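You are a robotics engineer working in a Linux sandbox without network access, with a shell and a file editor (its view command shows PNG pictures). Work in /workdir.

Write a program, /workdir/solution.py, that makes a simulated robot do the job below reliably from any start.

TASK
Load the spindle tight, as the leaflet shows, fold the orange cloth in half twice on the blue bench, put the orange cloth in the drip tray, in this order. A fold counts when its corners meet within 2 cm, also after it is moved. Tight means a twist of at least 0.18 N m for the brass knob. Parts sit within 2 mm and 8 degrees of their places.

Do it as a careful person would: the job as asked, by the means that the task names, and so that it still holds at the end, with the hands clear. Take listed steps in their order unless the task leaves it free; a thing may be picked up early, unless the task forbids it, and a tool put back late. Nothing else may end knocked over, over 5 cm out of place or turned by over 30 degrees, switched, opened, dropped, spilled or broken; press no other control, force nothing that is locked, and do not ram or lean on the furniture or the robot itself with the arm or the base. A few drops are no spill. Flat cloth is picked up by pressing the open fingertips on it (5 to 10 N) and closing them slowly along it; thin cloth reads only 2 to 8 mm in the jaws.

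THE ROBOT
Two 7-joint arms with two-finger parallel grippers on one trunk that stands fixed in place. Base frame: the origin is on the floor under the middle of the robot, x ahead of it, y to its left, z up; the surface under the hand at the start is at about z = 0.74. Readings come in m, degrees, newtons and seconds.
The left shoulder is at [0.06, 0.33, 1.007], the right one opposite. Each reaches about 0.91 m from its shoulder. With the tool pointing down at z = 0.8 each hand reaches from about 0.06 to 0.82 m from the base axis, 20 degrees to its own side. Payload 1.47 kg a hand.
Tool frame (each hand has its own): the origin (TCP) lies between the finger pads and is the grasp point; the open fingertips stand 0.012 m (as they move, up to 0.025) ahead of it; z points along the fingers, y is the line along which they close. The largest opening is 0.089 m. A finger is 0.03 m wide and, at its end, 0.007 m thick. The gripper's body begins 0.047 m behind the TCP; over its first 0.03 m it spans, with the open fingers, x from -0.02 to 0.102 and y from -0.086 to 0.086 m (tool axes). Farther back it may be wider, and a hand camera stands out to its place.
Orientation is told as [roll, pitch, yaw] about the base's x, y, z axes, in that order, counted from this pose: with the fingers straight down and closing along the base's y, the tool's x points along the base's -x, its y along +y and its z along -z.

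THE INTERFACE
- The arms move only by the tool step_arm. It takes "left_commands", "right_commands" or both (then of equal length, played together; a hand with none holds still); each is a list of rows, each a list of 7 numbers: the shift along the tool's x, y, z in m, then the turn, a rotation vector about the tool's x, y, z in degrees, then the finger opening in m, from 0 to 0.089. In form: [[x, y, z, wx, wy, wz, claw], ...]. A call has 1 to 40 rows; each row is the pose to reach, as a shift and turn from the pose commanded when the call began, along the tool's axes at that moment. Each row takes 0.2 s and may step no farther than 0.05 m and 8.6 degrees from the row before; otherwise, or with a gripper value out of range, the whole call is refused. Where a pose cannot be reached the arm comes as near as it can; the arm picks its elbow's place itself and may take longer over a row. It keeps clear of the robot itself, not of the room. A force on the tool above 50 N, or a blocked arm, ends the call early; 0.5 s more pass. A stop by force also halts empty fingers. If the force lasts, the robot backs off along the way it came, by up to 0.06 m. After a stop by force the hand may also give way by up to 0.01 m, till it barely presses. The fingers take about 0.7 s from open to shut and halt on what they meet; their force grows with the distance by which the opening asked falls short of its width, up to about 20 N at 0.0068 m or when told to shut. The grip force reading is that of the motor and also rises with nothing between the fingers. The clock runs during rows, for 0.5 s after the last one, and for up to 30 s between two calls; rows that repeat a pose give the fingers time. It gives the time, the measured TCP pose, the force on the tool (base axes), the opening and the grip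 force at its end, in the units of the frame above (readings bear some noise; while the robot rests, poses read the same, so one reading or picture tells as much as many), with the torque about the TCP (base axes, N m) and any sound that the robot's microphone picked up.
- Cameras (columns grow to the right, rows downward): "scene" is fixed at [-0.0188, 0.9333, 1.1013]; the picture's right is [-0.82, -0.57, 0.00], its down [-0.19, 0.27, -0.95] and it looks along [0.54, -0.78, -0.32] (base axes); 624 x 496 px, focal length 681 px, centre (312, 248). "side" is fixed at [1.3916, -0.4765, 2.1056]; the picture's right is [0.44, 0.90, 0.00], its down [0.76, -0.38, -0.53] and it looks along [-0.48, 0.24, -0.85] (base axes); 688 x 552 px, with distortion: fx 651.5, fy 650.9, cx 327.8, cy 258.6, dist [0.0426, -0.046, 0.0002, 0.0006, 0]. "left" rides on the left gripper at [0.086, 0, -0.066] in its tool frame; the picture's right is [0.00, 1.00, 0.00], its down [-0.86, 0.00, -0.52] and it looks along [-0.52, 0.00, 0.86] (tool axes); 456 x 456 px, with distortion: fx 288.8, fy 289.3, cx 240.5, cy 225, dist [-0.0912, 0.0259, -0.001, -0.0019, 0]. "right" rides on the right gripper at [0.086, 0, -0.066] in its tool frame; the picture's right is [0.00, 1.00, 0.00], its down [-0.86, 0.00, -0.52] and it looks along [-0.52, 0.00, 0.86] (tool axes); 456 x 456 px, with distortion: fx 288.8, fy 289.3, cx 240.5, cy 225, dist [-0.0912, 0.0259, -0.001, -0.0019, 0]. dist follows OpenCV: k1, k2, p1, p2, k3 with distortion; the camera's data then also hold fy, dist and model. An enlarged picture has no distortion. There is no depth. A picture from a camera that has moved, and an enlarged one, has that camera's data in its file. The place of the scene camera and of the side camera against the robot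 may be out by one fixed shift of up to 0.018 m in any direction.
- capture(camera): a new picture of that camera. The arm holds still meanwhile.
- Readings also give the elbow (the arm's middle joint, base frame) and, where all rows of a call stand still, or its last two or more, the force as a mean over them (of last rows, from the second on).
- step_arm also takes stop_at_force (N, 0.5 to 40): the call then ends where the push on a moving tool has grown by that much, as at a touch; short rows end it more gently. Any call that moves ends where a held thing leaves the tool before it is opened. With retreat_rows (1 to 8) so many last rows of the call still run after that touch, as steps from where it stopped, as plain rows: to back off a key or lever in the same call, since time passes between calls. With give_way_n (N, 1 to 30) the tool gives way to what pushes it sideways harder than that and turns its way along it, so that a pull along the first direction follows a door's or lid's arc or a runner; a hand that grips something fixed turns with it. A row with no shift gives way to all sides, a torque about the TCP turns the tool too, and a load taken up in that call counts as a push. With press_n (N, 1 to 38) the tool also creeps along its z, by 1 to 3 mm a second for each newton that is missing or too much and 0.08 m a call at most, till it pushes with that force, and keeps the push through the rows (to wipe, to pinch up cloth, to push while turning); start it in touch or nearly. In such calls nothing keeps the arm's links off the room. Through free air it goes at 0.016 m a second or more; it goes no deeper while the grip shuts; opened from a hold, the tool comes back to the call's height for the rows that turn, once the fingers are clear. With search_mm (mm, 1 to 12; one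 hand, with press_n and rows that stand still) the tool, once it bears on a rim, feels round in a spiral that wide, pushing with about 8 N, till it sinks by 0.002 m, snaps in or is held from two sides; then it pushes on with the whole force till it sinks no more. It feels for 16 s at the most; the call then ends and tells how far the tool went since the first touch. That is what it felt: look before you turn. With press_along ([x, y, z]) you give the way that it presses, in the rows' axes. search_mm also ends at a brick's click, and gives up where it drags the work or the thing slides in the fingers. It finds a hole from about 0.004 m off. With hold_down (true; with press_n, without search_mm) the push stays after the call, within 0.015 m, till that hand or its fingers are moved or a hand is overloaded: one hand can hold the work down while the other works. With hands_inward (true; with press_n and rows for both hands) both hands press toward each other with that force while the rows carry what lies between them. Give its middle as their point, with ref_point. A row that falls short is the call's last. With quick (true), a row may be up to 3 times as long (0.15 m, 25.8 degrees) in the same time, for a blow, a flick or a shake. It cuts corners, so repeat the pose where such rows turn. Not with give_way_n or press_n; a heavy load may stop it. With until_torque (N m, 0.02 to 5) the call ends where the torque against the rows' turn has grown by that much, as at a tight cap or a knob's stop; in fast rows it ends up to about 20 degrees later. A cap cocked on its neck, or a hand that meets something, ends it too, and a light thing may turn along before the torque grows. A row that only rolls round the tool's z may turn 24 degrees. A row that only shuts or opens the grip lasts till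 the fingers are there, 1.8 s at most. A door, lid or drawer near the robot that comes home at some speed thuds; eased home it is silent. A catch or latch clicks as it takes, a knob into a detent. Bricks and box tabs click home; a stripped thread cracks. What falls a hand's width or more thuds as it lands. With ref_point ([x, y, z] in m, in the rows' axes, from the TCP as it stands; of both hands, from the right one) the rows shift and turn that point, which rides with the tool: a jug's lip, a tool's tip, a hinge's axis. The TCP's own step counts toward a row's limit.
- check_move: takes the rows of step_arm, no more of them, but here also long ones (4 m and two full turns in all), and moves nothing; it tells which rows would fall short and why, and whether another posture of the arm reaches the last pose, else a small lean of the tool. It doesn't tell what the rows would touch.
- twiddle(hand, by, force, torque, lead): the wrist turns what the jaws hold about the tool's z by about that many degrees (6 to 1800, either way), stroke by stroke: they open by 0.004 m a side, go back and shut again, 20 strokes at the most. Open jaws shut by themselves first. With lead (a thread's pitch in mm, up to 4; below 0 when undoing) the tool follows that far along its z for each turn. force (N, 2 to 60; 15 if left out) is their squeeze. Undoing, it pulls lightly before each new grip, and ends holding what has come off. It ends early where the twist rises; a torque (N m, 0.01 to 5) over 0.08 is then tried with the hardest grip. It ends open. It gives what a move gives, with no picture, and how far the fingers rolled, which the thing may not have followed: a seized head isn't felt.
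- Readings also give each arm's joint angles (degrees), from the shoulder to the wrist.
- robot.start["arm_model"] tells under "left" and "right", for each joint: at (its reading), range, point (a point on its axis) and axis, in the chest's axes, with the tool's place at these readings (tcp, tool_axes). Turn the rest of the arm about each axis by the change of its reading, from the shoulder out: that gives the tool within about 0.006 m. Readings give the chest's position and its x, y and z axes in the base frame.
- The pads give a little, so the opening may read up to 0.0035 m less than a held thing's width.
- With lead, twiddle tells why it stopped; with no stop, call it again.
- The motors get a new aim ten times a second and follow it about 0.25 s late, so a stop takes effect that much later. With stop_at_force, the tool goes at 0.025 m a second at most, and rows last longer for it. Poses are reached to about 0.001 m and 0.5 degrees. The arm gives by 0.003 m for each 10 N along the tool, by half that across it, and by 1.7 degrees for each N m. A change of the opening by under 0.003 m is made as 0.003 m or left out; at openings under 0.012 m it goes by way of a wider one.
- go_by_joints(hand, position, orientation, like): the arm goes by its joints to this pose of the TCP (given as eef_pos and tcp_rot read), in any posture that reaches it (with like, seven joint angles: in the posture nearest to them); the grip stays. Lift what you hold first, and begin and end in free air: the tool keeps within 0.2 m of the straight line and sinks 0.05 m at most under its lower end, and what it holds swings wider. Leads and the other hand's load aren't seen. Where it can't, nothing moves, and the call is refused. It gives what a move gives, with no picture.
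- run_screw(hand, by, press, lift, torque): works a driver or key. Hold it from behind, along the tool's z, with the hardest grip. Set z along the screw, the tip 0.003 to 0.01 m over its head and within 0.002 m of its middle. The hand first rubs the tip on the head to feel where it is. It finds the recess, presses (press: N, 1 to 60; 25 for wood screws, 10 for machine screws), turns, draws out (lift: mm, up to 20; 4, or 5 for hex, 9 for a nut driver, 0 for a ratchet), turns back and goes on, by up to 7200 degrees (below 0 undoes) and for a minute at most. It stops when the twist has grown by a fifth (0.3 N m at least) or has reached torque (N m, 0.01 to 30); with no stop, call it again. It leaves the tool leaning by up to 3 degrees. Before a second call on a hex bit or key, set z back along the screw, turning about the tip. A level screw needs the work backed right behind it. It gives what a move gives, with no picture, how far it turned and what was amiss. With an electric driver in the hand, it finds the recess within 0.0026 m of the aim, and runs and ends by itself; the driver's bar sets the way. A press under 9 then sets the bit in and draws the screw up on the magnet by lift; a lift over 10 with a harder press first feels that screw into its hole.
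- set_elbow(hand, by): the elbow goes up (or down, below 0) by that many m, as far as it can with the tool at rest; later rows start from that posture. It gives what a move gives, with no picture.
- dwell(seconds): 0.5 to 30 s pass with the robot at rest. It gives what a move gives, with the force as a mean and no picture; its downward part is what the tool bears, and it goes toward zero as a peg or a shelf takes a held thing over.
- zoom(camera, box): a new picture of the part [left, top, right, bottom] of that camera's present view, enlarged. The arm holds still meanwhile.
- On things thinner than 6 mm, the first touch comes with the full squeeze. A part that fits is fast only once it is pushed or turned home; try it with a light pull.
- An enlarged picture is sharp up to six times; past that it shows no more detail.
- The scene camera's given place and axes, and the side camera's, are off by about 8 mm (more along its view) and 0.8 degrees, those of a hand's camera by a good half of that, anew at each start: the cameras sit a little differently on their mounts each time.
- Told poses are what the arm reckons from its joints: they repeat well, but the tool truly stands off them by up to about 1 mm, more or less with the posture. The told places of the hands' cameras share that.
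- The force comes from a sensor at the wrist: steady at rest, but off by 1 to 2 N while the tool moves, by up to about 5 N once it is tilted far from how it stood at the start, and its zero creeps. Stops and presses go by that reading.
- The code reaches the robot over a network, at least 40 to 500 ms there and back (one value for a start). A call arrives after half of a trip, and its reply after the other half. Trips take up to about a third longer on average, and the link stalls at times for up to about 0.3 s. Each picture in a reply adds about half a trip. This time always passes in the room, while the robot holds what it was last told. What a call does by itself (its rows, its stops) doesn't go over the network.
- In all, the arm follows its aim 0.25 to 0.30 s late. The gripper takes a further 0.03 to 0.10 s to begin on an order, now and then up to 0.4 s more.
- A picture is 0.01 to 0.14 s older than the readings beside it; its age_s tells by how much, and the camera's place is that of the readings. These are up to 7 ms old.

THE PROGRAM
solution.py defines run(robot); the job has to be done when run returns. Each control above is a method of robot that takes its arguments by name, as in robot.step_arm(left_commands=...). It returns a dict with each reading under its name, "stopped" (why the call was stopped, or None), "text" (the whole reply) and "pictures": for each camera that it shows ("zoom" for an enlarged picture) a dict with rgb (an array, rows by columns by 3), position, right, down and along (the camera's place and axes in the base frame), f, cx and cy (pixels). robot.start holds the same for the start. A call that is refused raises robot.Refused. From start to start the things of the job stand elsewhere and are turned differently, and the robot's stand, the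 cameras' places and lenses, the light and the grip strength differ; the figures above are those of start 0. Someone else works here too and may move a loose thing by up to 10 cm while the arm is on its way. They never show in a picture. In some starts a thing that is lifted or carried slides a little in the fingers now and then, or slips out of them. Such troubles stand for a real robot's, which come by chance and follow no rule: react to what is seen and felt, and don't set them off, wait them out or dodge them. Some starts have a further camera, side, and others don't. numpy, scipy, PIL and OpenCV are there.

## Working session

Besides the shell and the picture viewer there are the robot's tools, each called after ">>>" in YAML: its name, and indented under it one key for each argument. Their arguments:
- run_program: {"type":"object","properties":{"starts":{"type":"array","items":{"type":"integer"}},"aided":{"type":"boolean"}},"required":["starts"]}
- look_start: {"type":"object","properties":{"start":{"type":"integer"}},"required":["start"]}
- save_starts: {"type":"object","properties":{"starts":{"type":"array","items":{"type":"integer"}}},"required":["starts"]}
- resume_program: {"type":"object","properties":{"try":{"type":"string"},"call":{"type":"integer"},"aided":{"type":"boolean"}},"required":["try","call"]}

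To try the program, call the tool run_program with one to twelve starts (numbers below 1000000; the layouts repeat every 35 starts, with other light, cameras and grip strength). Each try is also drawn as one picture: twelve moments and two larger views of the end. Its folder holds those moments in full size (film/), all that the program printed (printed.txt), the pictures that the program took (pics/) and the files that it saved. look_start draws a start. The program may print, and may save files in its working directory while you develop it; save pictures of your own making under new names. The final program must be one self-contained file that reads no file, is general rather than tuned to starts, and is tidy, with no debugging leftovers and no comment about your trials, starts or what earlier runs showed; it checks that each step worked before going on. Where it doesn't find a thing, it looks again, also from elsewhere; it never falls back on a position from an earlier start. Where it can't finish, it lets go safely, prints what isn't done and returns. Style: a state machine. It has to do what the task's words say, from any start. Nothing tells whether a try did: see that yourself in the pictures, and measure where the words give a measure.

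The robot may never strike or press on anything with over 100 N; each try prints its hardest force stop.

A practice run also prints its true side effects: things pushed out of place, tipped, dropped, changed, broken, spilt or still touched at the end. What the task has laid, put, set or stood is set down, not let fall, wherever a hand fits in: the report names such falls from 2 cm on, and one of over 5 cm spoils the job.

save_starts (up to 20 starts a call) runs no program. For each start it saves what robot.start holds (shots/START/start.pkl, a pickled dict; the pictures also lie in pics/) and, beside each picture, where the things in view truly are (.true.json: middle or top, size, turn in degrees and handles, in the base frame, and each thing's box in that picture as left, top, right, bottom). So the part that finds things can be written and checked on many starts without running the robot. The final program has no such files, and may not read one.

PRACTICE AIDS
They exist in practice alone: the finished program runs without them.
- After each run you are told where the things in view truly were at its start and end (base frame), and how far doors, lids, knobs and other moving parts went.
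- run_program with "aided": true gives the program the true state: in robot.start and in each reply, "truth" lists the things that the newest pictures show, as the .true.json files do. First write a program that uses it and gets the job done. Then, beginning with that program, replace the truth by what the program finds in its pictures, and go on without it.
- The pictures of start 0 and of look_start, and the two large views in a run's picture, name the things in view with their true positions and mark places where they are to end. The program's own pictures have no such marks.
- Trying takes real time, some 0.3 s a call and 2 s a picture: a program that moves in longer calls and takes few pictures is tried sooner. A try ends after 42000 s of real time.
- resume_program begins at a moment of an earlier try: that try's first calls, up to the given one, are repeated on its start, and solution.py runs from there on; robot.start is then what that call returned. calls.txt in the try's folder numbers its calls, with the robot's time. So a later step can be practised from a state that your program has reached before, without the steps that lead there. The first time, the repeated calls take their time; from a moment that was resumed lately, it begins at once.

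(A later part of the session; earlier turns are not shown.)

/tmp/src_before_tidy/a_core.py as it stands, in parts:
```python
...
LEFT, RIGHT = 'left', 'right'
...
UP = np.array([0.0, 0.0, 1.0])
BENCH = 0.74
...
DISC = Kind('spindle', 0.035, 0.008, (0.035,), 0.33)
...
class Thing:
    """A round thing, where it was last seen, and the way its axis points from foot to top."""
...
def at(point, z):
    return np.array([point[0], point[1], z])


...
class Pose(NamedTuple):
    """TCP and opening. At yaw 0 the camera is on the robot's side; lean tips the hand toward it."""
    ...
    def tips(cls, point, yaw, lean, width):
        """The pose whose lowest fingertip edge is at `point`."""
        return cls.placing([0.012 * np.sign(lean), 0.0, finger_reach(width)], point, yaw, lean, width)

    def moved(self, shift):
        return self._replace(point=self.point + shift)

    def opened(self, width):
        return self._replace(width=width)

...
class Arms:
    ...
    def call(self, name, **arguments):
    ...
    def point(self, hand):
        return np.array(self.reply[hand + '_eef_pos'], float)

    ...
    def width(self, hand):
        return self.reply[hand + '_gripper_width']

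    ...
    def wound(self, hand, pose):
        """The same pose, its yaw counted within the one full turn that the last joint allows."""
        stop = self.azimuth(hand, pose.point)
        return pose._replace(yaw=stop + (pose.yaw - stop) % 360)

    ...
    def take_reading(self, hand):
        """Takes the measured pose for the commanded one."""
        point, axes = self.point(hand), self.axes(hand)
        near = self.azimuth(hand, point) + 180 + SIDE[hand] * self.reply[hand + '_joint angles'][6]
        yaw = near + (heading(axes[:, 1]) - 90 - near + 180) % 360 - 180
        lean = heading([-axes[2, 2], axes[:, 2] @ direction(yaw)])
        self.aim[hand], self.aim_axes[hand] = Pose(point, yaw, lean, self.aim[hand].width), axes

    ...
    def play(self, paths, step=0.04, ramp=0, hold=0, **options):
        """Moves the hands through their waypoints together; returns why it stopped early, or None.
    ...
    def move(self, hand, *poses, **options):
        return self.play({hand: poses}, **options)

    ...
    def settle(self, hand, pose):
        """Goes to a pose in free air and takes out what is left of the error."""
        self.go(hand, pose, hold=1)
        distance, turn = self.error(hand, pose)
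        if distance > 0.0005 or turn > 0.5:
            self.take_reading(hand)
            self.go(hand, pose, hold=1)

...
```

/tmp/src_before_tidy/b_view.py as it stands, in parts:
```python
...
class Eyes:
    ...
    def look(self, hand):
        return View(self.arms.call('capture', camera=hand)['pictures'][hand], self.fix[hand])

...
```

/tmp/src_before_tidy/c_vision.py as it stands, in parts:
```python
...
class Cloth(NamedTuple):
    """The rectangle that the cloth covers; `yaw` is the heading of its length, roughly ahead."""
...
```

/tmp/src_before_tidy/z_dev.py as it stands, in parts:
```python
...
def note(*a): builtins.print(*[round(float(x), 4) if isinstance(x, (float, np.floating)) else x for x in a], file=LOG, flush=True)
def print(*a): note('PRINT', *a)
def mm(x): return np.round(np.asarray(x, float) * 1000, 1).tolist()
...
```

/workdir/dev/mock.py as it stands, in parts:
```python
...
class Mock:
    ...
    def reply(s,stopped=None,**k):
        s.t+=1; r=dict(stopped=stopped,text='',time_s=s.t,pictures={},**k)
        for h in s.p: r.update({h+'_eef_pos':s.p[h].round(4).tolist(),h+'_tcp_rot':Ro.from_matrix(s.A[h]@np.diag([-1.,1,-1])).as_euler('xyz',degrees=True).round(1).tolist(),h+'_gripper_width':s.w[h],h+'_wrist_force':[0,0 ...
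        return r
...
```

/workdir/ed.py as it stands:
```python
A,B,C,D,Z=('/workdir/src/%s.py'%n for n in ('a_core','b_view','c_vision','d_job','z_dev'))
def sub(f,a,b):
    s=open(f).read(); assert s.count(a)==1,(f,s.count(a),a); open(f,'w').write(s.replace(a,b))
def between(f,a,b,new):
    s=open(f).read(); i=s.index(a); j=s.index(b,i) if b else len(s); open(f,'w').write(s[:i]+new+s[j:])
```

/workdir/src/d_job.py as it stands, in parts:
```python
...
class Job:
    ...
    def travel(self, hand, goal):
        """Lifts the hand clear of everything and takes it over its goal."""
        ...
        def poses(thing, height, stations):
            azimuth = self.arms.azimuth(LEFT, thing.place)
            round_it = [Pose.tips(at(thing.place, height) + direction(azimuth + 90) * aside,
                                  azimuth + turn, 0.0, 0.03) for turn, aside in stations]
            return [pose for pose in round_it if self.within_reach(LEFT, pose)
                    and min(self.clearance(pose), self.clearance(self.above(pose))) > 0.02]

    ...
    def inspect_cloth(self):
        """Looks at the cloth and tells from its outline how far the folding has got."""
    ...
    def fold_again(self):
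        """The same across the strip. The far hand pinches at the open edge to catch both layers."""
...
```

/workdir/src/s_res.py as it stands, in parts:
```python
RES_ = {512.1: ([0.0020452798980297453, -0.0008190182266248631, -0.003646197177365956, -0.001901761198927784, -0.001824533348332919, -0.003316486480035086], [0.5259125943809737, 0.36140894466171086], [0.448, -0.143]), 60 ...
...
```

View /workdir/v.png

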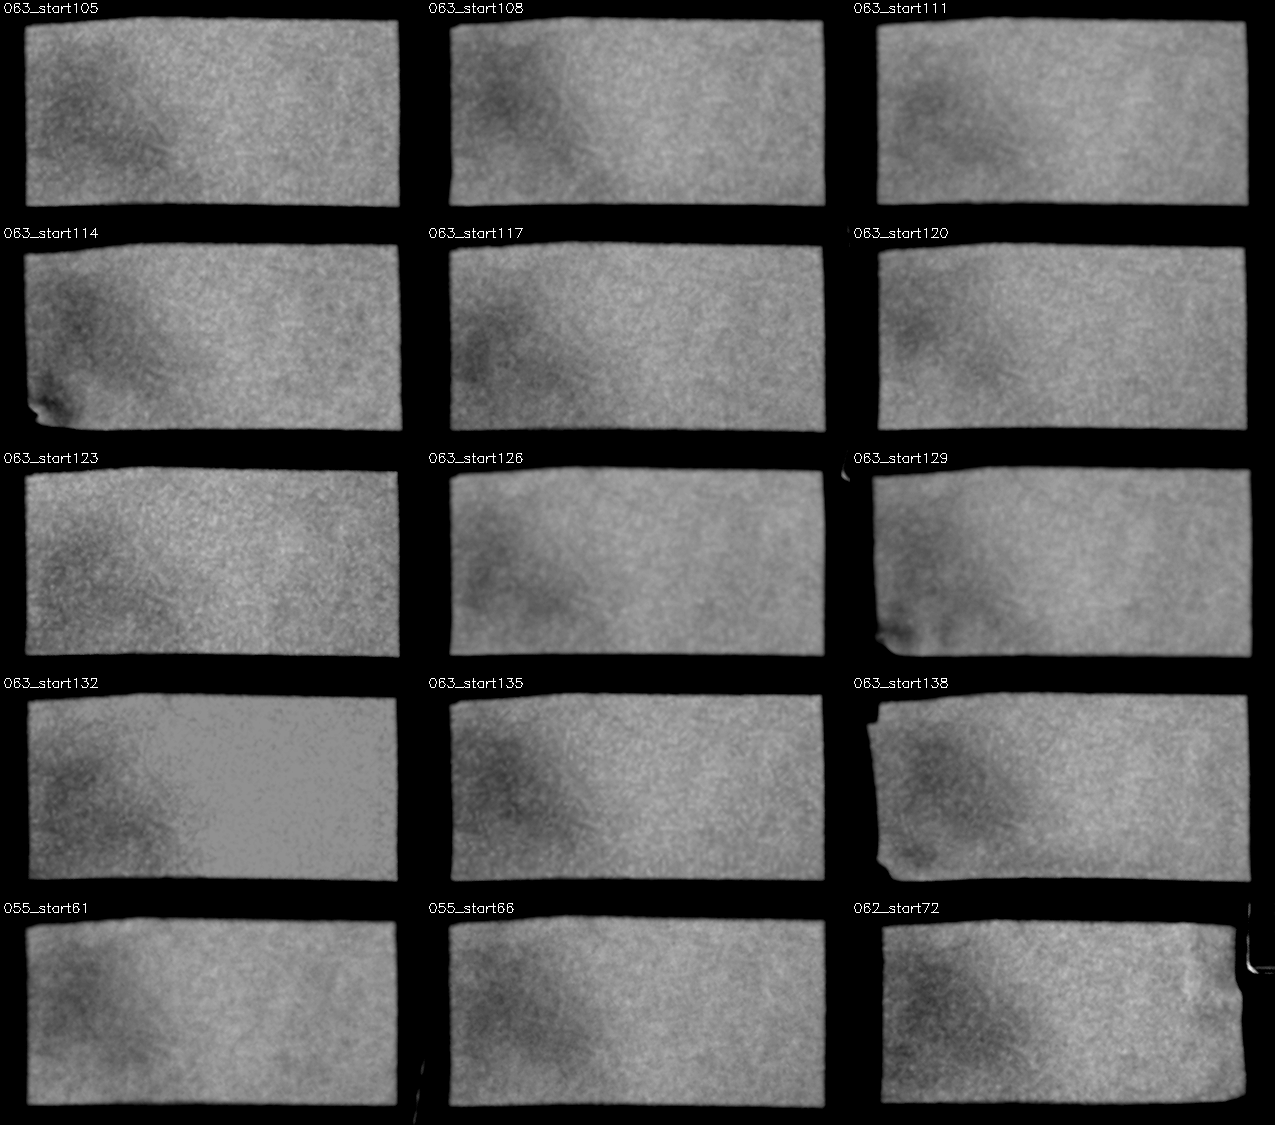

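```bash
cd /workdir && for f in $(grep -l '^R \|^SET' runs/*/dbg.txt); do echo "${f:5:11} $(grep '^R \|^SET\|^pinch' $f | sed 's/^R //; s/\.0 / /g; s/0\.00/./g' | awk '{ if ($1=="SET"||$1=="pinch") printf "%s ", $0; else printf "%s/%s:%s ", $1,$2,$3}' | sed 's/pinch //g' | cut -c1-200)"; done; grep -n "press_n': 9" -A1 runs/064_start114/trace.txt | head -14 | cut -c1-190;  grep -n "press_n': 9" -A1 runs/065_start105/trace.txt | head -14 | cut -c1-190
```

```text
038_start0/ [.24, .29] SET 0.01 9 [.41, .65] [0.0113] 
038_start1/ [.23, .23] SET 0.016 9 [.36, .52] [0.0104, .44] [.29] 
038_start10 [.23, .23] SET 0.01 6 [.4, .6] [.52] 
038_start13 [.23, .23] SET 0.01 9 
038_start15 [.25, .45] SET .5 9 [.35, .45] [.65, 0.0] [0.0, 0.0] [.47] 
038_start16 [.25, .28] SET .5 9 [.36, .39] [.64] 
038_start21 [.24, .24] SET 0.016 9 [.43, .48] [.36, .6] 
038_start25 [.24, .24] SET .5 9 [.39, .57] [0.0123, .33] [.24] 
038_start29 [.22, .22] SET 0.01 6 [.41, .59] [.56] 
038_start33 [.25, .25] SET 0.01 9 [.36, .55] [.55] 
038_start4/ [.23, .23] SET 0.016 9 [.36, .56] [0.0104] 
038_start5/ [.23, .23] SET 0.01 6 [.46, .57] [.53] 
041_start0/ [.24, .24] 16/30:4.1 22/40:3.1 10/54:4.3 16/40:2.9 10/30:2.4 30/40:4.1 16/54:4.1 10/40:4.8 
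041_start21 [.24, .24] 16/30:4.3 22/40:5.6 10/54:4.8 16/40:6 10/30:4.8 30/40:5.6 16/54:4 10/40:1.9 
041_start27 [.24, .29] 16/54:6.5 10/40:3.6 16/30:2.4 22/40:2.4 10/54:4.1 16/40:2.9 10/30:2.4 30/40:10.8 
041_start35 [.24, .24] 30/40:5.3 16/54:6.5 10/40:2.4 16/30:2.9 22/40:4 10/54:3.2 16/40:2.9 10/30:4 
041_start56 [.27, .24] 10/30:4.4 30/40:5.1 16/54:8.2 10/40:4.4 16/30:2.7 22/40:4.4 10/54:4.8 16/40:4.8 
041_start91 [.23, .23] 16/30:3.9 22/40:5.1 10/54:5.5 16/40:5.5 10/30:5.9 30/40:7.4 16/54:4.3 10/40:3.5 
10:14 883.2 step_arm l 7 {'press_n': 9} [0.3957, -0.1199, 0.768] [0.3, -18.2, -5.1] [-1.7, 0.4, 8.7] 0.0403 0.9 [62, 29, -7, 117, -27, 25, -105] 
11:14 883.2 step_arm r 7 {'press_n': 9} [0.5196, -0.1286, 0.7667] [0.2, 0.4, 174.5] [-1.2, -0.7, 9.0] 0.0408 1.2 [-4, 28, 28, 121, -22, 36, 45] 
12:15 888.7 step_arm l 14 {'press_n': 9} [0.3965, -0.1206, 0.7686] [-0.1, -18.3, -4.9] [-0.9, 0.6, 9.6] 0.0044 15.9 [62, 29, -7, 117, -27, 25, -105] 
13:15 888.7 step_arm r 14 {'press_n': 9} [0.5199, -0.1279, 0.7676] [0.2, 0.5, 174.6] [0.9, 0.2, 8.3] 0.0031 18.6 [-4, 27, 28, 121, -22, 36, 45] 
14-16 890.2 step_arm l 3  [0.3945, -0.1177, 0.7808] [0.3, -18.1, -5.1] [0.1, -0.3, 0.4] 0.0039 14.7 [62, 27, -6, 118, -27, 27, -105] 
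--
18:18 893.3 step_arm l 4 {'press_n': 9} [0.3983, -0.1215, 0.7686] [-0.6, -18.1, -5.2] [-1.5, 0.6, 8.6] 0.0039 14.9 [61, 29, -6, 117, -27, 24, -105] 
19:18 893.3 step_arm r 4 {'press_n': 9} [0.5207, -0.1278, 0.7675] [-0.2, 0.3, 174.7] [-1.6, -1.0, 9.3] 0.0031 18.3 [-4, 28, 28, 121, -21, 36, 44] 
20:19 897.4 step_arm l 10 {'press_n': 9} [0.3999, -0.1224, 0.7667] [-0.4, -18.1, -5.2] [-0.5, 0.3, 8.7] 0.0408 0.9 [61, 30, -6, 116, -27, 24, -105] 
21:19 897.4 step_arm r 10 {'press_n': 9} [0.5219, -0.1274, 0.7661] [0.1, 0.3, 175.1] [-0.5, -0.2, 8.8] 0.0408 0.7 [-4, 28, 28, 120, -22, 36, 44] 
22-20 899.8 step_arm l 1  [0.3996, -0.1228, 0.7658] [0.1, -18.3, -5.4] [-0.1, -0.3, 8.2] 0.0567 1.3 [61, 30, -6, 116, -28, 25, -105] 
--
37:37 939.9 step_arm l 7 {'press_n': 9} [0.3977, -0.1183, 0.7682] [0.0, -18.2, -5.6] [-1.6, 0.5, 8.6] 0.0403 0.8 [59, 29, -4, 117, -29, 25, -104] 
38:37 939.9 step_arm r 7 {'press_n': 9} [0.5259, -0.1282, 0.7669] [-0.1, 0.3, 174.7] [-0.7, -0.9, 9.4] 0.04 1.1 [-4, 28, 28, 119, -22, 37, 44] 
10:14 520.2 step_arm l 7 {'press_n': 9} [0.4061, -0.1351, 0.7685] [-0.3, -18.3, -2.6] [-1.4, 1.2, 8.8] 0.0403 0.6 [55, 32, 1, 112, -32, 29, -99] 
11:14 520.2 step_arm r 7 {'press_n': 9} [0.53, -0.1372, 0.7664] [0.0, 0.6, 177.3] [-1.0, -0.2, 8.6] 0.0397 1.2 [-5, 28, 27, 120, -22, 36, 40] 
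12:15 526.1 step_arm l 14 {'press_n': 9} [0.407, -0.1363, 0.7695] [-0.3, -18.1, -2.8] [-0.5, 0.0, 9.9] 0.0035 28.6 [54, 32, 2, 111, -32, 29, -100] 
13:15 526.1 step_arm r 14 {'press_n': 9} [0.531, -0.1366, 0.7669] [-0.1, 0.5, 177.0] [0.0, -0.1, 9.3] 0.0052 28.0 [-4, 28, 27, 119, -22, 37, 40] 
14-16 527.4 step_arm l 3  [0.4048, -0.1314, 0.7803] [0.0, -18.0, -2.8] [0.0, 0.0, -0.2] 0.0032 28.2 [54, 30, 2, 112, -32, 30, -100] 
```

```bash
cd /workdir && for d in runs/05[0-9]* runs/06[0-6]*; do [ -f $d/trace.txt ] && echo "${d:5:12} $(grep " r 14 {'press_n': 9}" $d/trace.txt | head -1 | sed 's/.*\] \([0-9.]* [0-9.]*\) \[.*/\1/') | $(grep " r 14 {'press_n': 7}" $d/trace.txt | head -1 | sed 's/.*\] \([0-9.]* [0-9.]*\) \[.*/\1/')"; done | grep -v '  |' | sort -k3 -n | awk '{printf "%s %.1f %sN(%.1f); ",$1,$2*1000,$3,$5*1000}' | sed 's/_start/./g'
```

```text
060.1 4.8 5.2N(0.0); 050.8 4.0 6.4N(2.3); 050.11 6.5 7.0N(2.9); 066.138 2.7 7.2N(0.0); 056.85 5.9 7.9N(2.4); 062.83 4.9 7.9N(2.8); 055.68 6.0 8.0N(2.4); 056.71 10.8 9.3N(2.4); 062.86 6.4 10.1N(2.6); 057.61 3.7 11.1N(0.0); 062.70 5.9 12.0N(2.4); 050.7 3.4 14.5N(2.3); 062.80 5.7 15.4N(2.9); 058.1 2.3 16.9N(0.0); 050.25 5.7 17.2N(2.4); 050.1 2.3 17.3N(2.3); 064.114 3.1 18.6N(0.0); 062.87 5.6 19.5N(2.4); 062.81 5.6 19.7N(3.2); 055.57 5.4 19.9N(2.4); 050.12 5.7 20.3N(4.3); 055.66 5.5 20.3N(2.3); 056.96 10.3 20.4N(2.4); 056.97 11.5 20.4N(2.3); 055.59 5.6 21.2N(3.0); 055.53 5.3 22.1N(3.9); 062.82 5.5 22.3N(2.3); 050.15 3.2 22.4N(2.5); 056.98 5.3 22.4N(2.3); 055.54 5.6 22.5N(2.5); 055.55 5.5 22.8N(2.5); 055.64 5.5 23.2N(2.3); 056.69 7.5 23.3N(4.0); 062.73 5.6 23.8N(2.3); 056.90 4.8 24.7N(2.4); 062.79 5.8 24.7N(2.5); 050.14 5.2 24.9N(2.4); 056.76 8.4 25.1N(2.5); 062.84 5.3 26.4N(3.9); 055.52 5.1 27.2N(2.7); 062.78 5.2 27.3N(3.2); 050.9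 5.2 27.7N(2.4); 050.2 5.1 27.8N(3.5); 056.74 4.3 27.8N(2.3); 062.72 4.7 27.9N(2.5); 055.61 3.3 28.0N(2.2); 065.105 5.2 28.0N(0.0); 055.58 5.3 28.1N(2.4); 056.93 10.9 28.1N(3.1); 061.1 2.9 28.1N(0.0); 050.10 5.2 28.2N(2.3); 054.28 4.8 28.2N(2.3); 056.75 5.2 28.2N(2.3); 056.77 4.9 28.2N(2.4); 059.1 4.0 28.3N(0.0); 
```

```bash
cd /workdir && cat > src/s_exp.py <<'EOF'
import os
def START(job):
    arms = job.arms; fix, sp, mid = RES_[min(RES_, key=lambda t: abs(t - arms.reply['time_s']))]
    try:
        L = open('/workdir/dev/queue.txt').read().strip().split('\n'); open('/workdir/dev/queue.txt', 'w').write('\n'.join(L[1:] + L[:1])); spec = L[0]
    except Exception as e: note('no queue', e); spec = 'press=16'
    note('EXP', spec); V = dict(press=9, ramp=12, wn=0.04, wf=0.04, lean=0.0, inset=0.015, first=0.0, pf=None, go=1); V.update(eval(f'dict({spec})'))
    job.tight = job.calibrated = True; job.loaded = 7; job.folds = 0; job.eyes.fix[LEFT] = np.array(fix); job.spindle = Thing(DISC, sp); job.cloth = Cloth(at(mid, BENCH), 0.0, 0.15, 0.3)
    job.inspect_cloth(); c = job.cloth
    def pinch(poses, press, limits):
        near, far = poses; edge = c.middle + c.ahead * c.length / 2 + c.left * 0.002
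        P = {near: arms.wound(near, Pose.tips(edge - c.ahead * 0.147, c.yaw, 18.0, V['wn'])),
             far: arms.wound(far, Pose.tips(edge - c.ahead * V['inset'], c.yaw + 180, V['lean'], V['wf']))}
        for h in P: poses[h] = P[h].opened(0.04)
        for h in sorted(P): job.travel(h, P[h])
        for h in P: arms.settle(h, P[h].moved(UP * 0.03))
        def close(H, press):
            arms.play({h: [P[h].moved(UP * 0.012)] for h in H}, stop_at_force=6)
            arms.play({h: [arms.aim[h]] for h in H}, hold=6, press_n=press)
            note('z', [mm(arms.point(h)[2] - P[h].point[2]) for h in H])
            shut = {h: arms.aim[h].opened(0.0) for h in H}
            if arms.play({h: [shut[h]] for h in H}, ramp=V['ramp'], hold=2, press_n=press): arms.play({h: [shut[h]] for h in H}, hold=2)
            return shut
        if V['first']:
            shut = close([near], V['press']); arms.move(near, shut[near].moved(UP * V['first']), step=0.01, hold=2); job.eyes.look(far); arms.call('capture', camera='scene')
            shut.update(close([far], V['pf'] or V['press']))
        else: shut = close(list(P), V['press'])
        for _ in range(3):
            if not arms.play({h: [shut[h].moved(UP * 0.019)] for h in P}, step=0.02, hold=2): break
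        for h in P: arms.take_reading(h)
        note('pinch', [arms.width(h) for h in P])
    job.pinch = pinch; job.fold_again()
    try: job.inspect_cloth()
    except Trouble: pass
EOF
cat > lx <<'EOF'
#!/bin/bash
# lx FROM: experiment results from that run on
for d in /workdir/runs/*; do n=${d##*/}; [ $((10#${n:0:3})) -ge $((10#$1)) ] && [ -f $d/dbg.txt ] && echo "$n $(awk '/^EXP|^z|^pinch|rror|no queue/{printf "%s ",$0} /^cloth/{sub(/.*own/,"");if($NF<200)s=$0} END{print s}' $d/dbg.txt | sed 's/EXP //; s/pinch //g; s/0\.00/./g; s/near [0-9]* //g; s/, /,/g; s/\],\[/ /g; s/\[\[/(/g; s/\]\]/)/g')"; done
EOF
chmod +x lx; printf 'press=16\npress=4\nfirst=0.02\nwn=0.056\nlean=15,inset=0.004\nramp=36\n' > dev/queue.txt
head -1 src/s_res.py > src/s_res0.py; ./bld a_core b_view c_vision d_job z_dev s_res0 s_exp
```

```text
(no output)
```

>>> resume_program:
  try: "063_start114"
  call: 408
  aided: true

```text
start 114: the program ran to its end; ended at 913 s after 20 calls; force stops 0; side effects: none; picture: runs/067_start114/film.png
truly, at the start (base frame, m): dipping spindle middle [0.57, 0.218, 0.795], turned 51.0 degrees; white spacer middle [0.45, 0.308, 0.747], turned -107.0 degrees; large stator middle [0.606, 0.063, 0.75], turned 178.0 degrees; white spacer middle [0.272, 0.135, 0.747], turned 5.0 degrees; medium stator middle [0.525, 0.111, 0.748], turned -61.0 degrees; white spacer middle [0.394, 0.151, 0.747], turned -33.0 degrees; small stator middle [0.293, 0.409, 0.747], turned -172.0 degrees; brass knob middle [0.436, 0.223, 0.751], turned -91.0 degrees; orange cloth middle [0.445, -0.127, 0.741], its own corners [[0.322, 0.04, 0.741], [0.275, -0.245, 0.741], [0.568, -0.294, 0.741], [0.612, -0.014, 0.741]], 100% lying open; blue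 bench top [0.55, -0.1, 0.74], turned -90.0 degrees; drip tray top [0.415, -0.487, 0.744], turned -55.0 degrees; leaflet middle [0.756, 0.149, 0.873], turned -93.0 degrees; drip tray middle [0.415, -0.487, 0.75], turned -55.0 degrees
truly, at the end (base frame, m): dipping spindle middle [0.57, 0.22, 0.795], turned 51.0 degrees; white spacer middle [0.571, 0.22, 0.755], turned -143.0 degrees; large stator middle [0.57, 0.22, 0.772], turned 172.0 degrees; white spacer middle [0.571, 0.22, 0.82], turned 82.0 degrees; medium stator middle [0.57, 0.219, 0.804], turned -63.0 degrees; white spacer middle [0.57, 0.219, 0.789], turned -40.0 degrees; small stator middle [0.57, 0.22, 0.834], turned -90.0 degrees; brass knob middle [0.57, 0.22, 0.853], turned 23.0 degrees; orange cloth middle [0.46, -0.102, 0.744], its own corners [[0.536, -0.033, 0.744], [0.531, -0.037, 0.742], [0.533, -0.047, 0.741], [0.532, -0.036, 0.746]], 26% lying open; blue bench top [0.55, -0.1, 0.74], turned -90.0 degrees; drip tray top [0.415, -0.487, 0.744], turned -55.0 degrees; drip tray middle [0.415, -0.487, 0.75], turned -55.0 degrees
```

```bash
cd /workdir; ./lx 67; cat dev/queue.txt
```

```text
067_start114 press=16 z [1.6,2.5] [.36,.52]  (74,75 69,70 72,60 70,71) far 15
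press=4
first=0.02
wn=0.056
lean=15,inset=0.004
ramp=36
press=16
```

```bash
cd /workdir && rm dev/queue.txt && python3 - <<'EOF'
from ed import *
f='/workdir/src/s_exp.py'
between(f,'    try:\n        L = open','    note(\'EXP\'','    spec = SPEC_\n')
sub(f,'import os\n','')
EOF
cat > xp <<'EOF'
#!/bin/bash
# xp SPEC: builds the fold experiment with these settings
cd /workdir; echo "SPEC_ = '$1'" > src/s_spec.py; ./bld a_core b_view c_vision d_job z_dev s_res0 s_spec s_exp
EOF
chmod +x xp; ./xp 'press=4'
```

```text
(no output)
```

>>> resume_program:
  try: "063_start114"
  call: 408
  aided: true

```text
start 114: the program ran to its end; ended at 915 s after 21 calls; force stops 0; side effects: none; picture: runs/068_start114/film.png
truly, at the start (base frame, m): dipping spindle middle [0.57, 0.218, 0.795], turned 51.0 degrees; white spacer middle [0.45, 0.308, 0.747], turned -107.0 degrees; large stator middle [0.606, 0.063, 0.75], turned 178.0 degrees; white spacer middle [0.272, 0.135, 0.747], turned 5.0 degrees; medium stator middle [0.525, 0.111, 0.748], turned -61.0 degrees; white spacer middle [0.394, 0.151, 0.747], turned -33.0 degrees; small stator middle [0.293, 0.409, 0.747], turned -172.0 degrees; brass knob middle [0.436, 0.223, 0.751], turned -91.0 degrees; orange cloth middle [0.445, -0.127, 0.741], its own corners [[0.322, 0.04, 0.741], [0.275, -0.245, 0.741], [0.568, -0.294, 0.741], [0.612, -0.014, 0.741]], 100% lying open; blue bench top [0.55, -0.1, 0.74], turned -90.0 degrees; drip tray top [0.415, -0.487, 0.744], turned -55.0 degrees; leaflet middle [0.756, 0.149, 0.873], turned -93.0 degrees; drip tray middle [0.415, -0.487, 0.75], turned -55.0 degrees
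truly, at the end (base frame, m): dipping spindle middle [0.57, 0.22, 0.795], turned 51.0 degrees; white spacer middle [0.571, 0.22, 0.755], turned -143.0 degrees; large stator middle [0.57, 0.22, 0.772], turned 172.0 degrees; white spacer middle [0.571, 0.22, 0.82], turned 82.0 degrees; medium stator middle [0.57, 0.219, 0.804], turned -63.0 degrees; white spacer middle [0.57, 0.219, 0.789], turned -40.0 degrees; small stator middle [0.57, 0.22, 0.834], turned -90.0 degrees; brass knob middle [0.57, 0.22, 0.853], turned 23.0 degrees; orange cloth middle [0.465, -0.104, 0.744], its own corners [[0.542, -0.036, 0.743], [0.539, -0.039, 0.742], [0.544, -0.056, 0.741], [0.539, -0.043, 0.745]], 26% lying open; blue bench top [0.55, -0.1, 0.74], turned -90.0 degrees; drip tray top [0.415, -0.487, 0.744], turned -55.0 degrees; drip tray middle [0.415, -0.487, 0.75], turned -55.0 degrees
```

```bash
cd /workdir && ./xp 'press=24'
```

```text
(no output)
```

>>> resume_program:
  try: "063_start114"
  call: 408
  aided: true

```text
start 114: the program ran to its end; ended at 912 s after 20 calls; force stops 0; side effects: none; picture: runs/069_start114/film.png
truly, at the start (base frame, m): dipping spindle middle [0.57, 0.218, 0.795], turned 51.0 degrees; white spacer middle [0.45, 0.308, 0.747], turned -107.0 degrees; large stator middle [0.606, 0.063, 0.75], turned 178.0 degrees; white spacer middle [0.272, 0.135, 0.747], turned 5.0 degrees; medium stator middle [0.525, 0.111, 0.748], turned -61.0 degrees; white spacer middle [0.394, 0.151, 0.747], turned -33.0 degrees; small stator middle [0.293, 0.409, 0.747], turned -172.0 degrees; brass knob middle [0.436, 0.223, 0.751], turned -91.0 degrees; orange cloth middle [0.445, -0.127, 0.741], its own corners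 [[0.322, 0.04, 0.741], [0.275, -0.245, 0.741], [0.568, -0.294, 0.741], [0.612, -0.014, 0.741]], 100% lying open; blue bench top [0.55, -0.1, 0.74], turned -90.0 degrees; drip tray top [0.415, -0.487, 0.744], turned -55.0 degrees; leaflet middle [0.756, 0.149, 0.873], turned -93.0 degrees; drip tray middle [0.415, -0.487, 0.75], turned -55.0 degrees
truly, at the end (base frame, m): dipping spindle middle [0.57, 0.22, 0.795], turned 51.0 degrees; white spacer middle [0.571, 0.22, 0.755], turned -143.0 degrees; large stator middle [0.57, 0.22, 0.772], turned 172.0 degrees; white spacer middle [0.571, 0.22, 0.82], turned 82.0 degrees; medium stator middle [0.57, 0.219, 0.804], turned -63.0 degrees; white spacer middle [0.57, 0.219, 0.789], turned -40.0 degrees; small stator middle [0.57, 0.22, 0.834], turned -90.0 degrees; brass knob middle [0.57, 0.22, 0.853], turned 23.0 degrees; orange cloth middle [0.461, -0.101, 0.744], its own corners [[0.538, -0.033, 0.744], [0.533, -0.038, 0.742], [0.535, -0.049, 0.741], [0.533, -0.035, 0.746]], 26% lying open; blue bench top [0.55, -0.1, 0.74], turned -90.0 degrees; drip tray top [0.415, -0.487, 0.744], turned -55.0 degrees; drip tray middle [0.415, -0.487, 0.75], turned -55.0 degrees
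```

```bash
cd /workdir && ./xp 'first=0.02'
```

```text
(no output)
```

>>> resume_program:
  try: "063_start114"
  call: 408
  aided: true

```text
start 114: the program ran to its end; ended at 922 s after 26 calls; force stops 0; side effects: none; picture: runs/070_start114/film.png
truly, at the start (base frame, m): dipping spindle middle [0.57, 0.218, 0.795], turned 51.0 degrees; white spacer middle [0.45, 0.308, 0.747], turned -107.0 degrees; large stator middle [0.606, 0.063, 0.75], turned 178.0 degrees; white spacer middle [0.272, 0.135, 0.747], turned 5.0 degrees; medium stator middle [0.525, 0.111, 0.748], turned -61.0 degrees; white spacer middle [0.394, 0.151, 0.747], turned -33.0 degrees; small stator middle [0.293, 0.409, 0.747], turned -172.0 degrees; brass knob middle [0.436, 0.223, 0.751], turned -91.0 degrees; orange cloth middle [0.445, -0.127, 0.741], its own corners [[0.322, 0.04, 0.741], [0.275, -0.245, 0.741], [0.568, -0.294, 0.741], [0.612, -0.014, 0.741]], 100% lying open; blue bench top [0.55, -0.1, 0.74], turned -90.0 degrees; drip tray top [0.415, -0.487, 0.744], turned -55.0 degrees; leaflet middle [0.756, 0.149, 0.873], turned -93.0 degrees; drip tray middle [0.415, -0.487, 0.75], turned -55.0 degrees
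truly, at the end (base frame, m): dipping spindle middle [0.57, 0.22, 0.795], turned 51.0 degrees; white spacer middle [0.571, 0.22, 0.755], turned -143.0 degrees; large stator middle [0.57, 0.22, 0.772], turned 172.0 degrees; white spacer middle [0.571, 0.22, 0.82], turned 82.0 degrees; medium stator middle [0.57, 0.219, 0.804], turned -63.0 degrees; white spacer middle [0.57, 0.219, 0.789], turned -40.0 degrees; small stator middle [0.57, 0.22, 0.834], turned -90.0 degrees; brass knob middle [0.57, 0.22, 0.853], turned 23.0 degrees; orange cloth middle [0.461, -0.102, 0.744], its own corners [[0.538, -0.035, 0.743], [0.534, -0.038, 0.742], [0.536, -0.049, 0.741], [0.533, -0.036, 0.746]], 26% lying open; blue bench top [0.55, -0.1, 0.74], turned -90.0 degrees; drip tray top [0.415, -0.487, 0.744], turned -55.0 degrees; drip tray middle [0.415, -0.487, 0.75], turned -55.0 degrees
```

```bash
cd /workdir && ./xp 'lean=15,inset=0.004'
```

```text
(no output)
```

>>> resume_program:
  try: "063_start114"
  call: 408
  aided: true

```text
start 114: the program ran to its end; ended at 910 s after 20 calls; force stops 0; side effects: none; picture: runs/071_start114/film.png
truly, at the start (base frame, m): dipping spindle middle [0.57, 0.218, 0.795], turned 51.0 degrees; white spacer middle [0.45, 0.308, 0.747], turned -107.0 degrees; large stator middle [0.606, 0.063, 0.75], turned 178.0 degrees; white spacer middle [0.272, 0.135, 0.747], turned 5.0 degrees; medium stator middle [0.525, 0.111, 0.748], turned -61.0 degrees; white spacer middle [0.394, 0.151, 0.747], turned -33.0 degrees; small stator middle [0.293, 0.409, 0.747], turned -172.0 degrees; brass knob middle [0.436, 0.223, 0.751], turned -91.0 degrees; orange cloth middle [0.445, -0.127, 0.741], its own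 corners [[0.322, 0.04, 0.741], [0.275, -0.245, 0.741], [0.568, -0.294, 0.741], [0.612, -0.014, 0.741]], 100% lying open; blue bench top [0.55, -0.1, 0.74], turned -90.0 degrees; drip tray top [0.415, -0.487, 0.744], turned -55.0 degrees; leaflet middle [0.756, 0.149, 0.873], turned -93.0 degrees; drip tray middle [0.415, -0.487, 0.75], turned -55.0 degrees
truly, at the end (base frame, m): dipping spindle middle [0.57, 0.22, 0.795], turned 51.0 degrees; white spacer middle [0.571, 0.22, 0.755], turned -143.0 degrees; large stator middle [0.57, 0.22, 0.772], turned 172.0 degrees; white spacer middle [0.571, 0.22, 0.82], turned 82.0 degrees; medium stator middle [0.57, 0.219, 0.804], turned -63.0 degrees; white spacer middle [0.57, 0.219, 0.789], turned -40.0 degrees; small stator middle [0.57, 0.22, 0.834], turned -90.0 degrees; brass knob middle [0.57, 0.22, 0.853], turned 23.0 degrees; orange cloth middle [0.46, -0.101, 0.744], its own corners [[0.535, -0.032, 0.744], [0.531, -0.035, 0.742], [0.533, -0.047, 0.741], [0.533, -0.037, 0.746]], 26% lying open; blue bench top [0.55, -0.1, 0.74], turned -90.0 degrees; drip tray top [0.415, -0.487, 0.744], turned -55.0 degrees; drip tray middle [0.415, -0.487, 0.75], turned -55.0 degrees
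```

```bash
cd /workdir && ./xp 'press=16'
```

```text
(no output)
```

>>> resume_program:
  try: "063_start138"
  call: 293
  aided: true

```text
start 138: the program ran to its end; ended at 651 s after 20 calls; force stops 0; side effects: none; picture: runs/072_start138/film.png
truly, at the start (base frame, m): dipping spindle middle [0.535, 0.353, 0.795], turned 107.0 degrees; white spacer middle [0.4, 0.38, 0.747], turned 149.0 degrees; large stator middle [0.541, 0.251, 0.75], turned 124.0 degrees; white spacer middle [0.259, 0.32, 0.747], turned -22.0 degrees; medium stator middle [0.312, 0.308, 0.748], turned -92.0 degrees; white spacer middle [0.563, 0.179, 0.747], turned -107.0 degrees; small stator middle [0.31, 0.148, 0.747], turned 67.0 degrees; brass knob middle [0.372, 0.29, 0.751], turned 34.0 degrees; orange cloth middle [0.443, -0.077, 0.741], its own corners [[0.295, 0.068, 0.741], [0.293, -0.22, 0.741], [0.591, -0.222, 0.741], [0.59, 0.061, 0.741]], 98% lying open; blue bench top [0.55, -0.05, 0.74], turned -90.0 degrees; drip tray top [0.387, -0.427, 0.744], turned -94.0 degrees; leaflet middle [0.731, 0.254, 0.873], turned -93.0 degrees; drip tray middle [0.387, -0.427, 0.75], turned -94.0 degrees
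truly, at the end (base frame, m): dipping spindle middle [0.535, 0.355, 0.795], turned 107.0 degrees; white spacer middle [0.535, 0.355, 0.755], turned 134.0 degrees; large stator middle [0.535, 0.355, 0.772], turned -134.0 degrees; white spacer middle [0.535, 0.355, 0.82], turned -20.0 degrees; medium stator middle [0.535, 0.355, 0.804], turned 9.0 degrees; white spacer middle [0.535, 0.355, 0.789], turned -102.0 degrees; small stator middle [0.535, 0.354, 0.834], turned 75.0 degrees; brass knob middle [0.535, 0.355, 0.853], turned 12.0 degrees; orange cloth middle [0.444, -0.042, 0.747], its own corners [[0.438, 0.057, 0.741], [0.466, 0.009, 0.741], [0.529, 0.014, 0.741], [0.526, 0.021, 0.743]], 30% lying open; blue bench top [0.55, -0.05, 0.74], turned -90.0 degrees; drip tray top [0.387, -0.427, 0.744], turned -94.0 degrees; drip tray middle [0.387, -0.427, 0.75], turned -94.0 degrees
```

```bash
cd /workdir; ./lx 67
```

```text
067_start114 press=16 z [1.6,2.5] [.36,.52]  (74,75 69,70 72,60 70,71) far 15
068_start114 press=4 z [2.7,3.3] [.47,.31]  (70,78 67,75 74,59 68,71) far 20
069_start114 press=24 z [1.1,1.3] [.31,.36]  (73,75 69,70 72,59 69,73) far 17
070_start114 first=0.02 z [1.5] z [3.0] [.39,.47]  (73,75 69,71 72,61 68,73) far 14
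071_start114 lean=15,inset=.4 z [1.9,2.8] [.39,.52]  (71,77 67,73 70,61 70,71) far 15
072_start138 press=16 z [1.2,2.5] [.32,.27]  (-1,101 21,50 84,47 82,55) far 101
```

```bash
cd /workdir && ./xp 'first=0.02'
```

```text
(no output)
```

>>> resume_program:
  try: "063_start138"
  call: 293
  aided: true

```text
start 138: the program ran to its end; ended at 661 s after 26 calls; force stops 0; side effects: none; picture: runs/073_start138/film.png
truly, at the start (base frame, m): dipping spindle middle [0.535, 0.353, 0.795], turned 107.0 degrees; white spacer middle [0.4, 0.38, 0.747], turned 149.0 degrees; large stator middle [0.541, 0.251, 0.75], turned 124.0 degrees; white spacer middle [0.259, 0.32, 0.747], turned -22.0 degrees; medium stator middle [0.312, 0.308, 0.748], turned -92.0 degrees; white spacer middle [0.563, 0.179, 0.747], turned -107.0 degrees; small stator middle [0.31, 0.148, 0.747], turned 67.0 degrees; brass knob middle [0.372, 0.29, 0.751], turned 34.0 degrees; orange cloth middle [0.443, -0.077, 0.741], its own corners [[0.295, 0.068, 0.741], [0.293, -0.22, 0.741], [0.591, -0.222, 0.741], [0.59, 0.061, 0.741]], 98% lying open; blue bench top [0.55, -0.05, 0.74], turned -90.0 degrees; drip tray top [0.387, -0.427, 0.744], turned -94.0 degrees; leaflet middle [0.731, 0.254, 0.873], turned -93.0 degrees; drip tray middle [0.387, -0.427, 0.75], turned -94.0 degrees
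truly, at the end (base frame, m): dipping spindle middle [0.535, 0.355, 0.795], turned 107.0 degrees; large stator middle [0.535, 0.355, 0.772], turned -134.0 degrees; white spacer middle [0.535, 0.355, 0.82], turned -20.0 degrees; medium stator middle [0.535, 0.355, 0.804], turned 9.0 degrees; small stator middle [0.535, 0.354, 0.834], turned 75.0 degrees; brass knob middle [0.535, 0.355, 0.853], turned 12.0 degrees; orange cloth middle [0.448, -0.046, 0.746], its own corners [[0.462, 0.055, 0.741], [0.462, 0.027, 0.741], [0.535, 0.005, 0.741], [0.529, 0.012, 0.742]], 29% lying open; blue bench top [0.55, -0.05, 0.74], turned -90.0 degrees; drip tray top [0.387, -0.427, 0.744], turned -94.0 degrees; drip tray middle [0.387, -0.427, 0.75], turned -94.0 degrees
```

```bash
cd /workdir && ./xp 'lean=15,inset=0.004'
```

```text
(no output)
```

>>> resume_program:
  try: "063_start138"
  call: 293
  aided: true

```text
start 138: the program ran to its end; ended at 650 s after 20 calls; force stops 0; side effects: none; picture: runs/074_start138/film.png
truly, at the start (base frame, m): dipping spindle middle [0.535, 0.353, 0.795], turned 107.0 degrees; white spacer middle [0.4, 0.38, 0.747], turned 149.0 degrees; large stator middle [0.541, 0.251, 0.75], turned 124.0 degrees; white spacer middle [0.259, 0.32, 0.747], turned -22.0 degrees; medium stator middle [0.312, 0.308, 0.748], turned -92.0 degrees; white spacer middle [0.563, 0.179, 0.747], turned -107.0 degrees; small stator middle [0.31, 0.148, 0.747], turned 67.0 degrees; brass knob middle [0.372, 0.29, 0.751], turned 34.0 degrees; orange cloth middle [0.443, -0.077, 0.741], its own corners [[0.295, 0.068, 0.741], [0.293, -0.22, 0.741], [0.591, -0.222, 0.741], [0.59, 0.061, 0.741]], 98% lying open; blue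 bench top [0.55, -0.05, 0.74], turned -90.0 degrees; drip tray top [0.387, -0.427, 0.744], turned -94.0 degrees; leaflet middle [0.731, 0.254, 0.873], turned -93.0 degrees; drip tray middle [0.387, -0.427, 0.75], turned -94.0 degrees
truly, at the end (base frame, m): dipping spindle middle [0.535, 0.355, 0.795], turned 107.0 degrees; large stator middle [0.535, 0.355, 0.772], turned -134.0 degrees; white spacer middle [0.535, 0.355, 0.82], turned -20.0 degrees; medium stator middle [0.535, 0.355, 0.804], turned 9.0 degrees; small stator middle [0.535, 0.354, 0.834], turned 75.0 degrees; brass knob middle [0.535, 0.355, 0.853], turned 12.0 degrees; orange cloth middle [0.447, -0.045, 0.748], its own corners [[0.444, 0.059, 0.742], [0.466, -0.018, 0.741], [0.53, 0.01, 0.741], [0.531, 0.016, 0.742]], 29% lying open; blue bench top [0.55, -0.05, 0.74], turned -90.0 degrees; drip tray top [0.387, -0.427, 0.744], turned -94.0 degrees; drip tray middle [0.387, -0.427, 0.75], turned -94.0 degrees
```

```bash
cd /workdir; ./lx 73; ls runs/070_start114/pics runs/073_start138/pics | grep png | tr '\n' ' '; python3 - <<'EOF'
import cv2,glob,numpy as np
rows=[]
for r in ('070_start114','073_start138'):
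    a=cv2.imread(sorted(glob.glob(f'/workdir/runs/{r}/pics/*_right.png'))[-1]); b=cv2.imread(sorted(glob.glob(f'/workdir/runs/{r}/pics/*_scene.png'))[-1])
    B,G,R=[b[...,i].astype(int) for i in range(3)]; m=((R>B*1.5)&(R>G*1.25)&(R>120)).astype(np.uint8); n,l,s,c=cv2.connectedComponentsWithStats(m); x,y=c[1+s[1:,4].argmax()].astype(int)
    b=cv2.copyMakeBorder(b,100,100,100,100,0)[y+30:y+144,x+10:x+190]; rows.append(np.hstack([cv2.resize(a,(456,456)),cv2.resize(b,(720,456),interpolation=cv2.INTER_CUBIC)]))
cv2.imwrite('/workdir/v.png',np.vstack(rows))
EOF
```

```text
073_start138 first=0.02 z [1.3] z [3.0] [.32,.27]  (8,100 8,72 81,50 75,57) far 88
074_start138 lean=15,inset=.4 z [1.5,2.2] [.32,.27]  (2,105 16,26 82,47 84,53) far 99
463_left.png 474_right.png 475_scene.png 487_left.png 339_left.png 350_right.png 351_scene.png 364_left.png 
```

View /workdir/v.png

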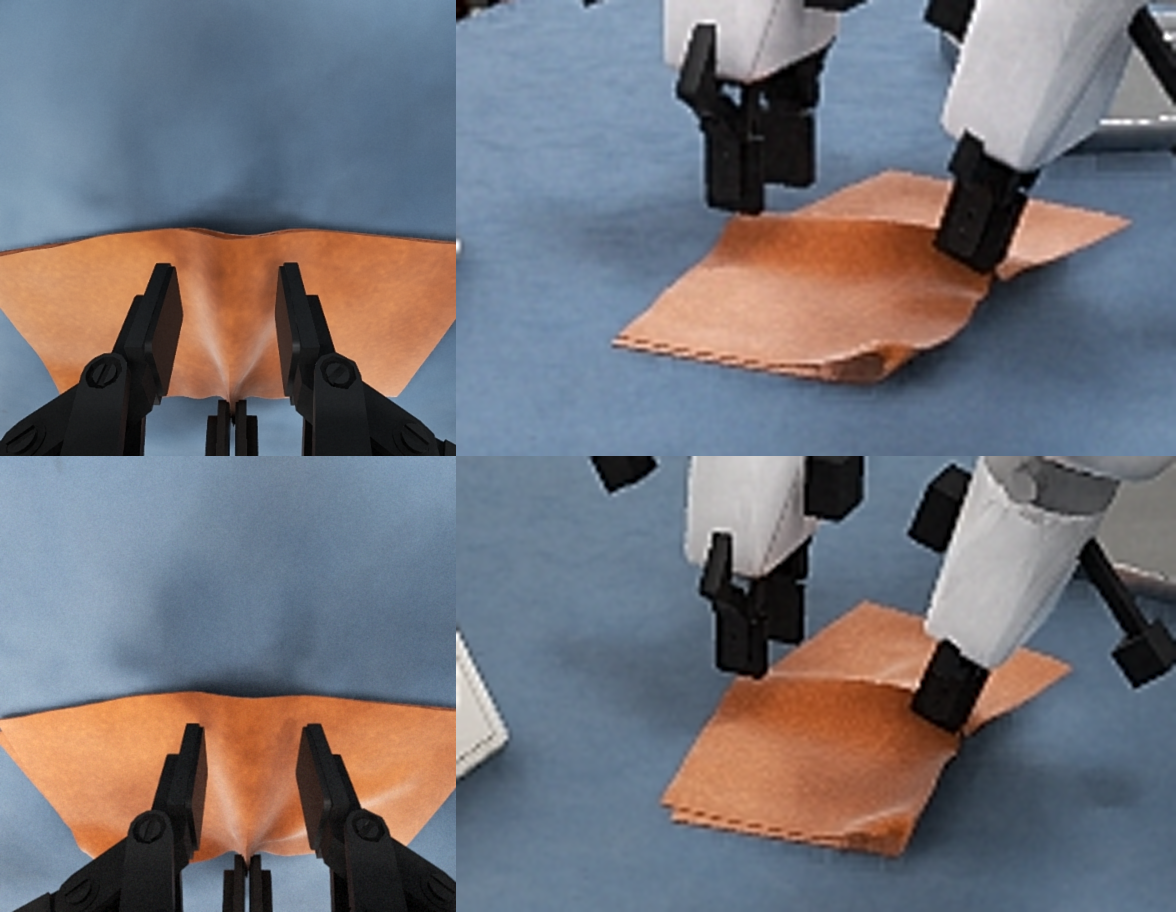

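```bash
cd /workdir && python3 - <<'EOF'
import glob,re
R=[]
for f in sorted(glob.glob('runs/0[456]*/dbg.txt')):
    if f[5:8] in('056','057','058','059','060','061') or int(f[5:8])>66: continue
    L=open(f).read().split('\n'); i=next((i for i,l in enumerate(L) if 'fold_again' in l and l[0]=='['),None)
    if i is None or 'own' not in L[i-1]: continue
    C=eval(re.search(r'own (\[\[.*\]\])',L[i-1])[1]); p=next((eval(l[6:]) for l in L[i:] if l.startswith('pinch')),None); p1=[eval(l[6:]) for l in L[:i] if l.startswith('pinch')]
    if p: R.append((((C[0][0]-C[3][0])+(C[1][0]-C[2][0]))/2,f[5:17].replace('_start','.').strip('/'),C[0][0]-C[3][0],C[1][0]-C[2][0],[round(x*1e3,1) for x in p],[round(x*1e3,1) for x in p1[-1]] if p1 else ''))
for r in sorted(R): print(*r)
EOF
```

```text
-9.5 066.138 -17 -2 [4.0, 2.7] 
-4.5 062.70 -2 -7 [3.5, 5.9] [2.4, 2.4]
-3.5 054.28 -4 -3 [3.7, 4.8] [2.3, 2.3]
-3.0 040.30 -2 -4 [4.0, 5.3] [2.9, 2.4]
-2.5 050.10 -2 -3 [3.6, 5.2] [2.3, 2.3]
-2.5 050.9/d -2 -3 [3.6, 5.2] [2.4, 2.4]
-2.5 055.61 -3 -2 [3.7, 3.3] [2.2, 2.2]
-2.5 062.84 -2 -3 [5.3, 5.3] [2.8, 2.3]
-2.0 040.16 -2 -2 [4.8, 5.3] [2.5, 2.5]
-2.0 050.12 -1 -3 [5.7, 5.7] [2.4, 2.4]
-2.0 050.2/d -2 -2 [3.2, 5.1] [2.6, 2.6]
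-2.0 050.25 -1 -3 [5.1, 5.7] [2.4, 2.4]
-2.0 055.52 -2 -2 [5.4, 5.1] [2.4, 2.7]
-2.0 055.53 -3 -1 [3.6, 5.3] [2.5, 2.5]
-2.0 055.57 -1 -3 [3.7, 5.4] [2.4, 2.4]
-2.0 055.58 -3 -1 [4.1, 5.3] [2.4, 2.4]
-2.0 062.79 -2 -2 [3.6, 5.8] [2.5, 2.5]
-1.5 040.27 -2 -1 [4.1, 5.3] [2.4, 2.4]
-1.5 050.11 -2 -1 [3.6, 6.5] [2.3, 2.9]
-1.5 050.14 -2 -1 [3.6, 5.2] [2.4, 2.4]
-1.5 050.7/d -1 -2 [3.4, 3.0] [2.7, 2.3]
-1.5 050.8/d -2 -1 [4.4, 4.0] [2.3, 2.3]
-1.5 055.54 -1 -2 [3.6, 5.6] [2.5, 2.5]
-1.5 055.59 -1 -2 [4.1, 5.6] [3.0, 3.0]
-1.5 055.64 -2 -1 [4.8, 5.5] [2.3, 2.3]
-1.5 062.78 -1 -2 [3.6, 5.2] [2.4, 2.7]
-1.5 062.81 -1 -2 [4.0, 5.6] [2.3, 3.2]
-1.5 062.82 -1 -2 [4.1, 5.5] [2.3, 2.3]
-1.5 062.83 -2 -1 [4.9, 5.9] [2.4, 2.8]
-1.0 050.15 -1 -1 [4.7, 3.2] [2.5, 2.5]
-1.0 055.55 0 -2 [3.5, 5.5] [2.5, 2.5]
-1.0 055.66 -1 -1 [3.2, 5.5] [2.3, 2.3]
-1.0 062.73 1 -3 [4.0, 5.6] [2.3, 2.3]
-1.0 062.80 -1 -1 [3.9, 5.7] [2.3, 2.9]
-1.0 062.87 -1 -1 [3.6, 5.6] [2.4, 2.4]
-1.0 065.105 -1 -1 [3.2, 5.2] 
-0.5 062.86 1 -2 [3.5, 6.4] [2.6, 2.6]
0.0 055.68 -1 1 [3.6, 6.0] [2.4, 2.4]
0.5 049.21 1 0 [3.6, 4.3] 
0.5 062.72 -1 2 [3.7, 4.7] [2.5, 2.5]
0.5 064.114 1 0 [3.9, 3.1] 
1.0 040.21 -1 3 [3.6, 2.4] [2.9, 2.4]
1.0 050.1/d 3 -1 [3.6, 2.3] [2.3, 2.3]
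13.5 040.0/d 30 -3 [3.6, 1.7] [2.4, 2.4]
```

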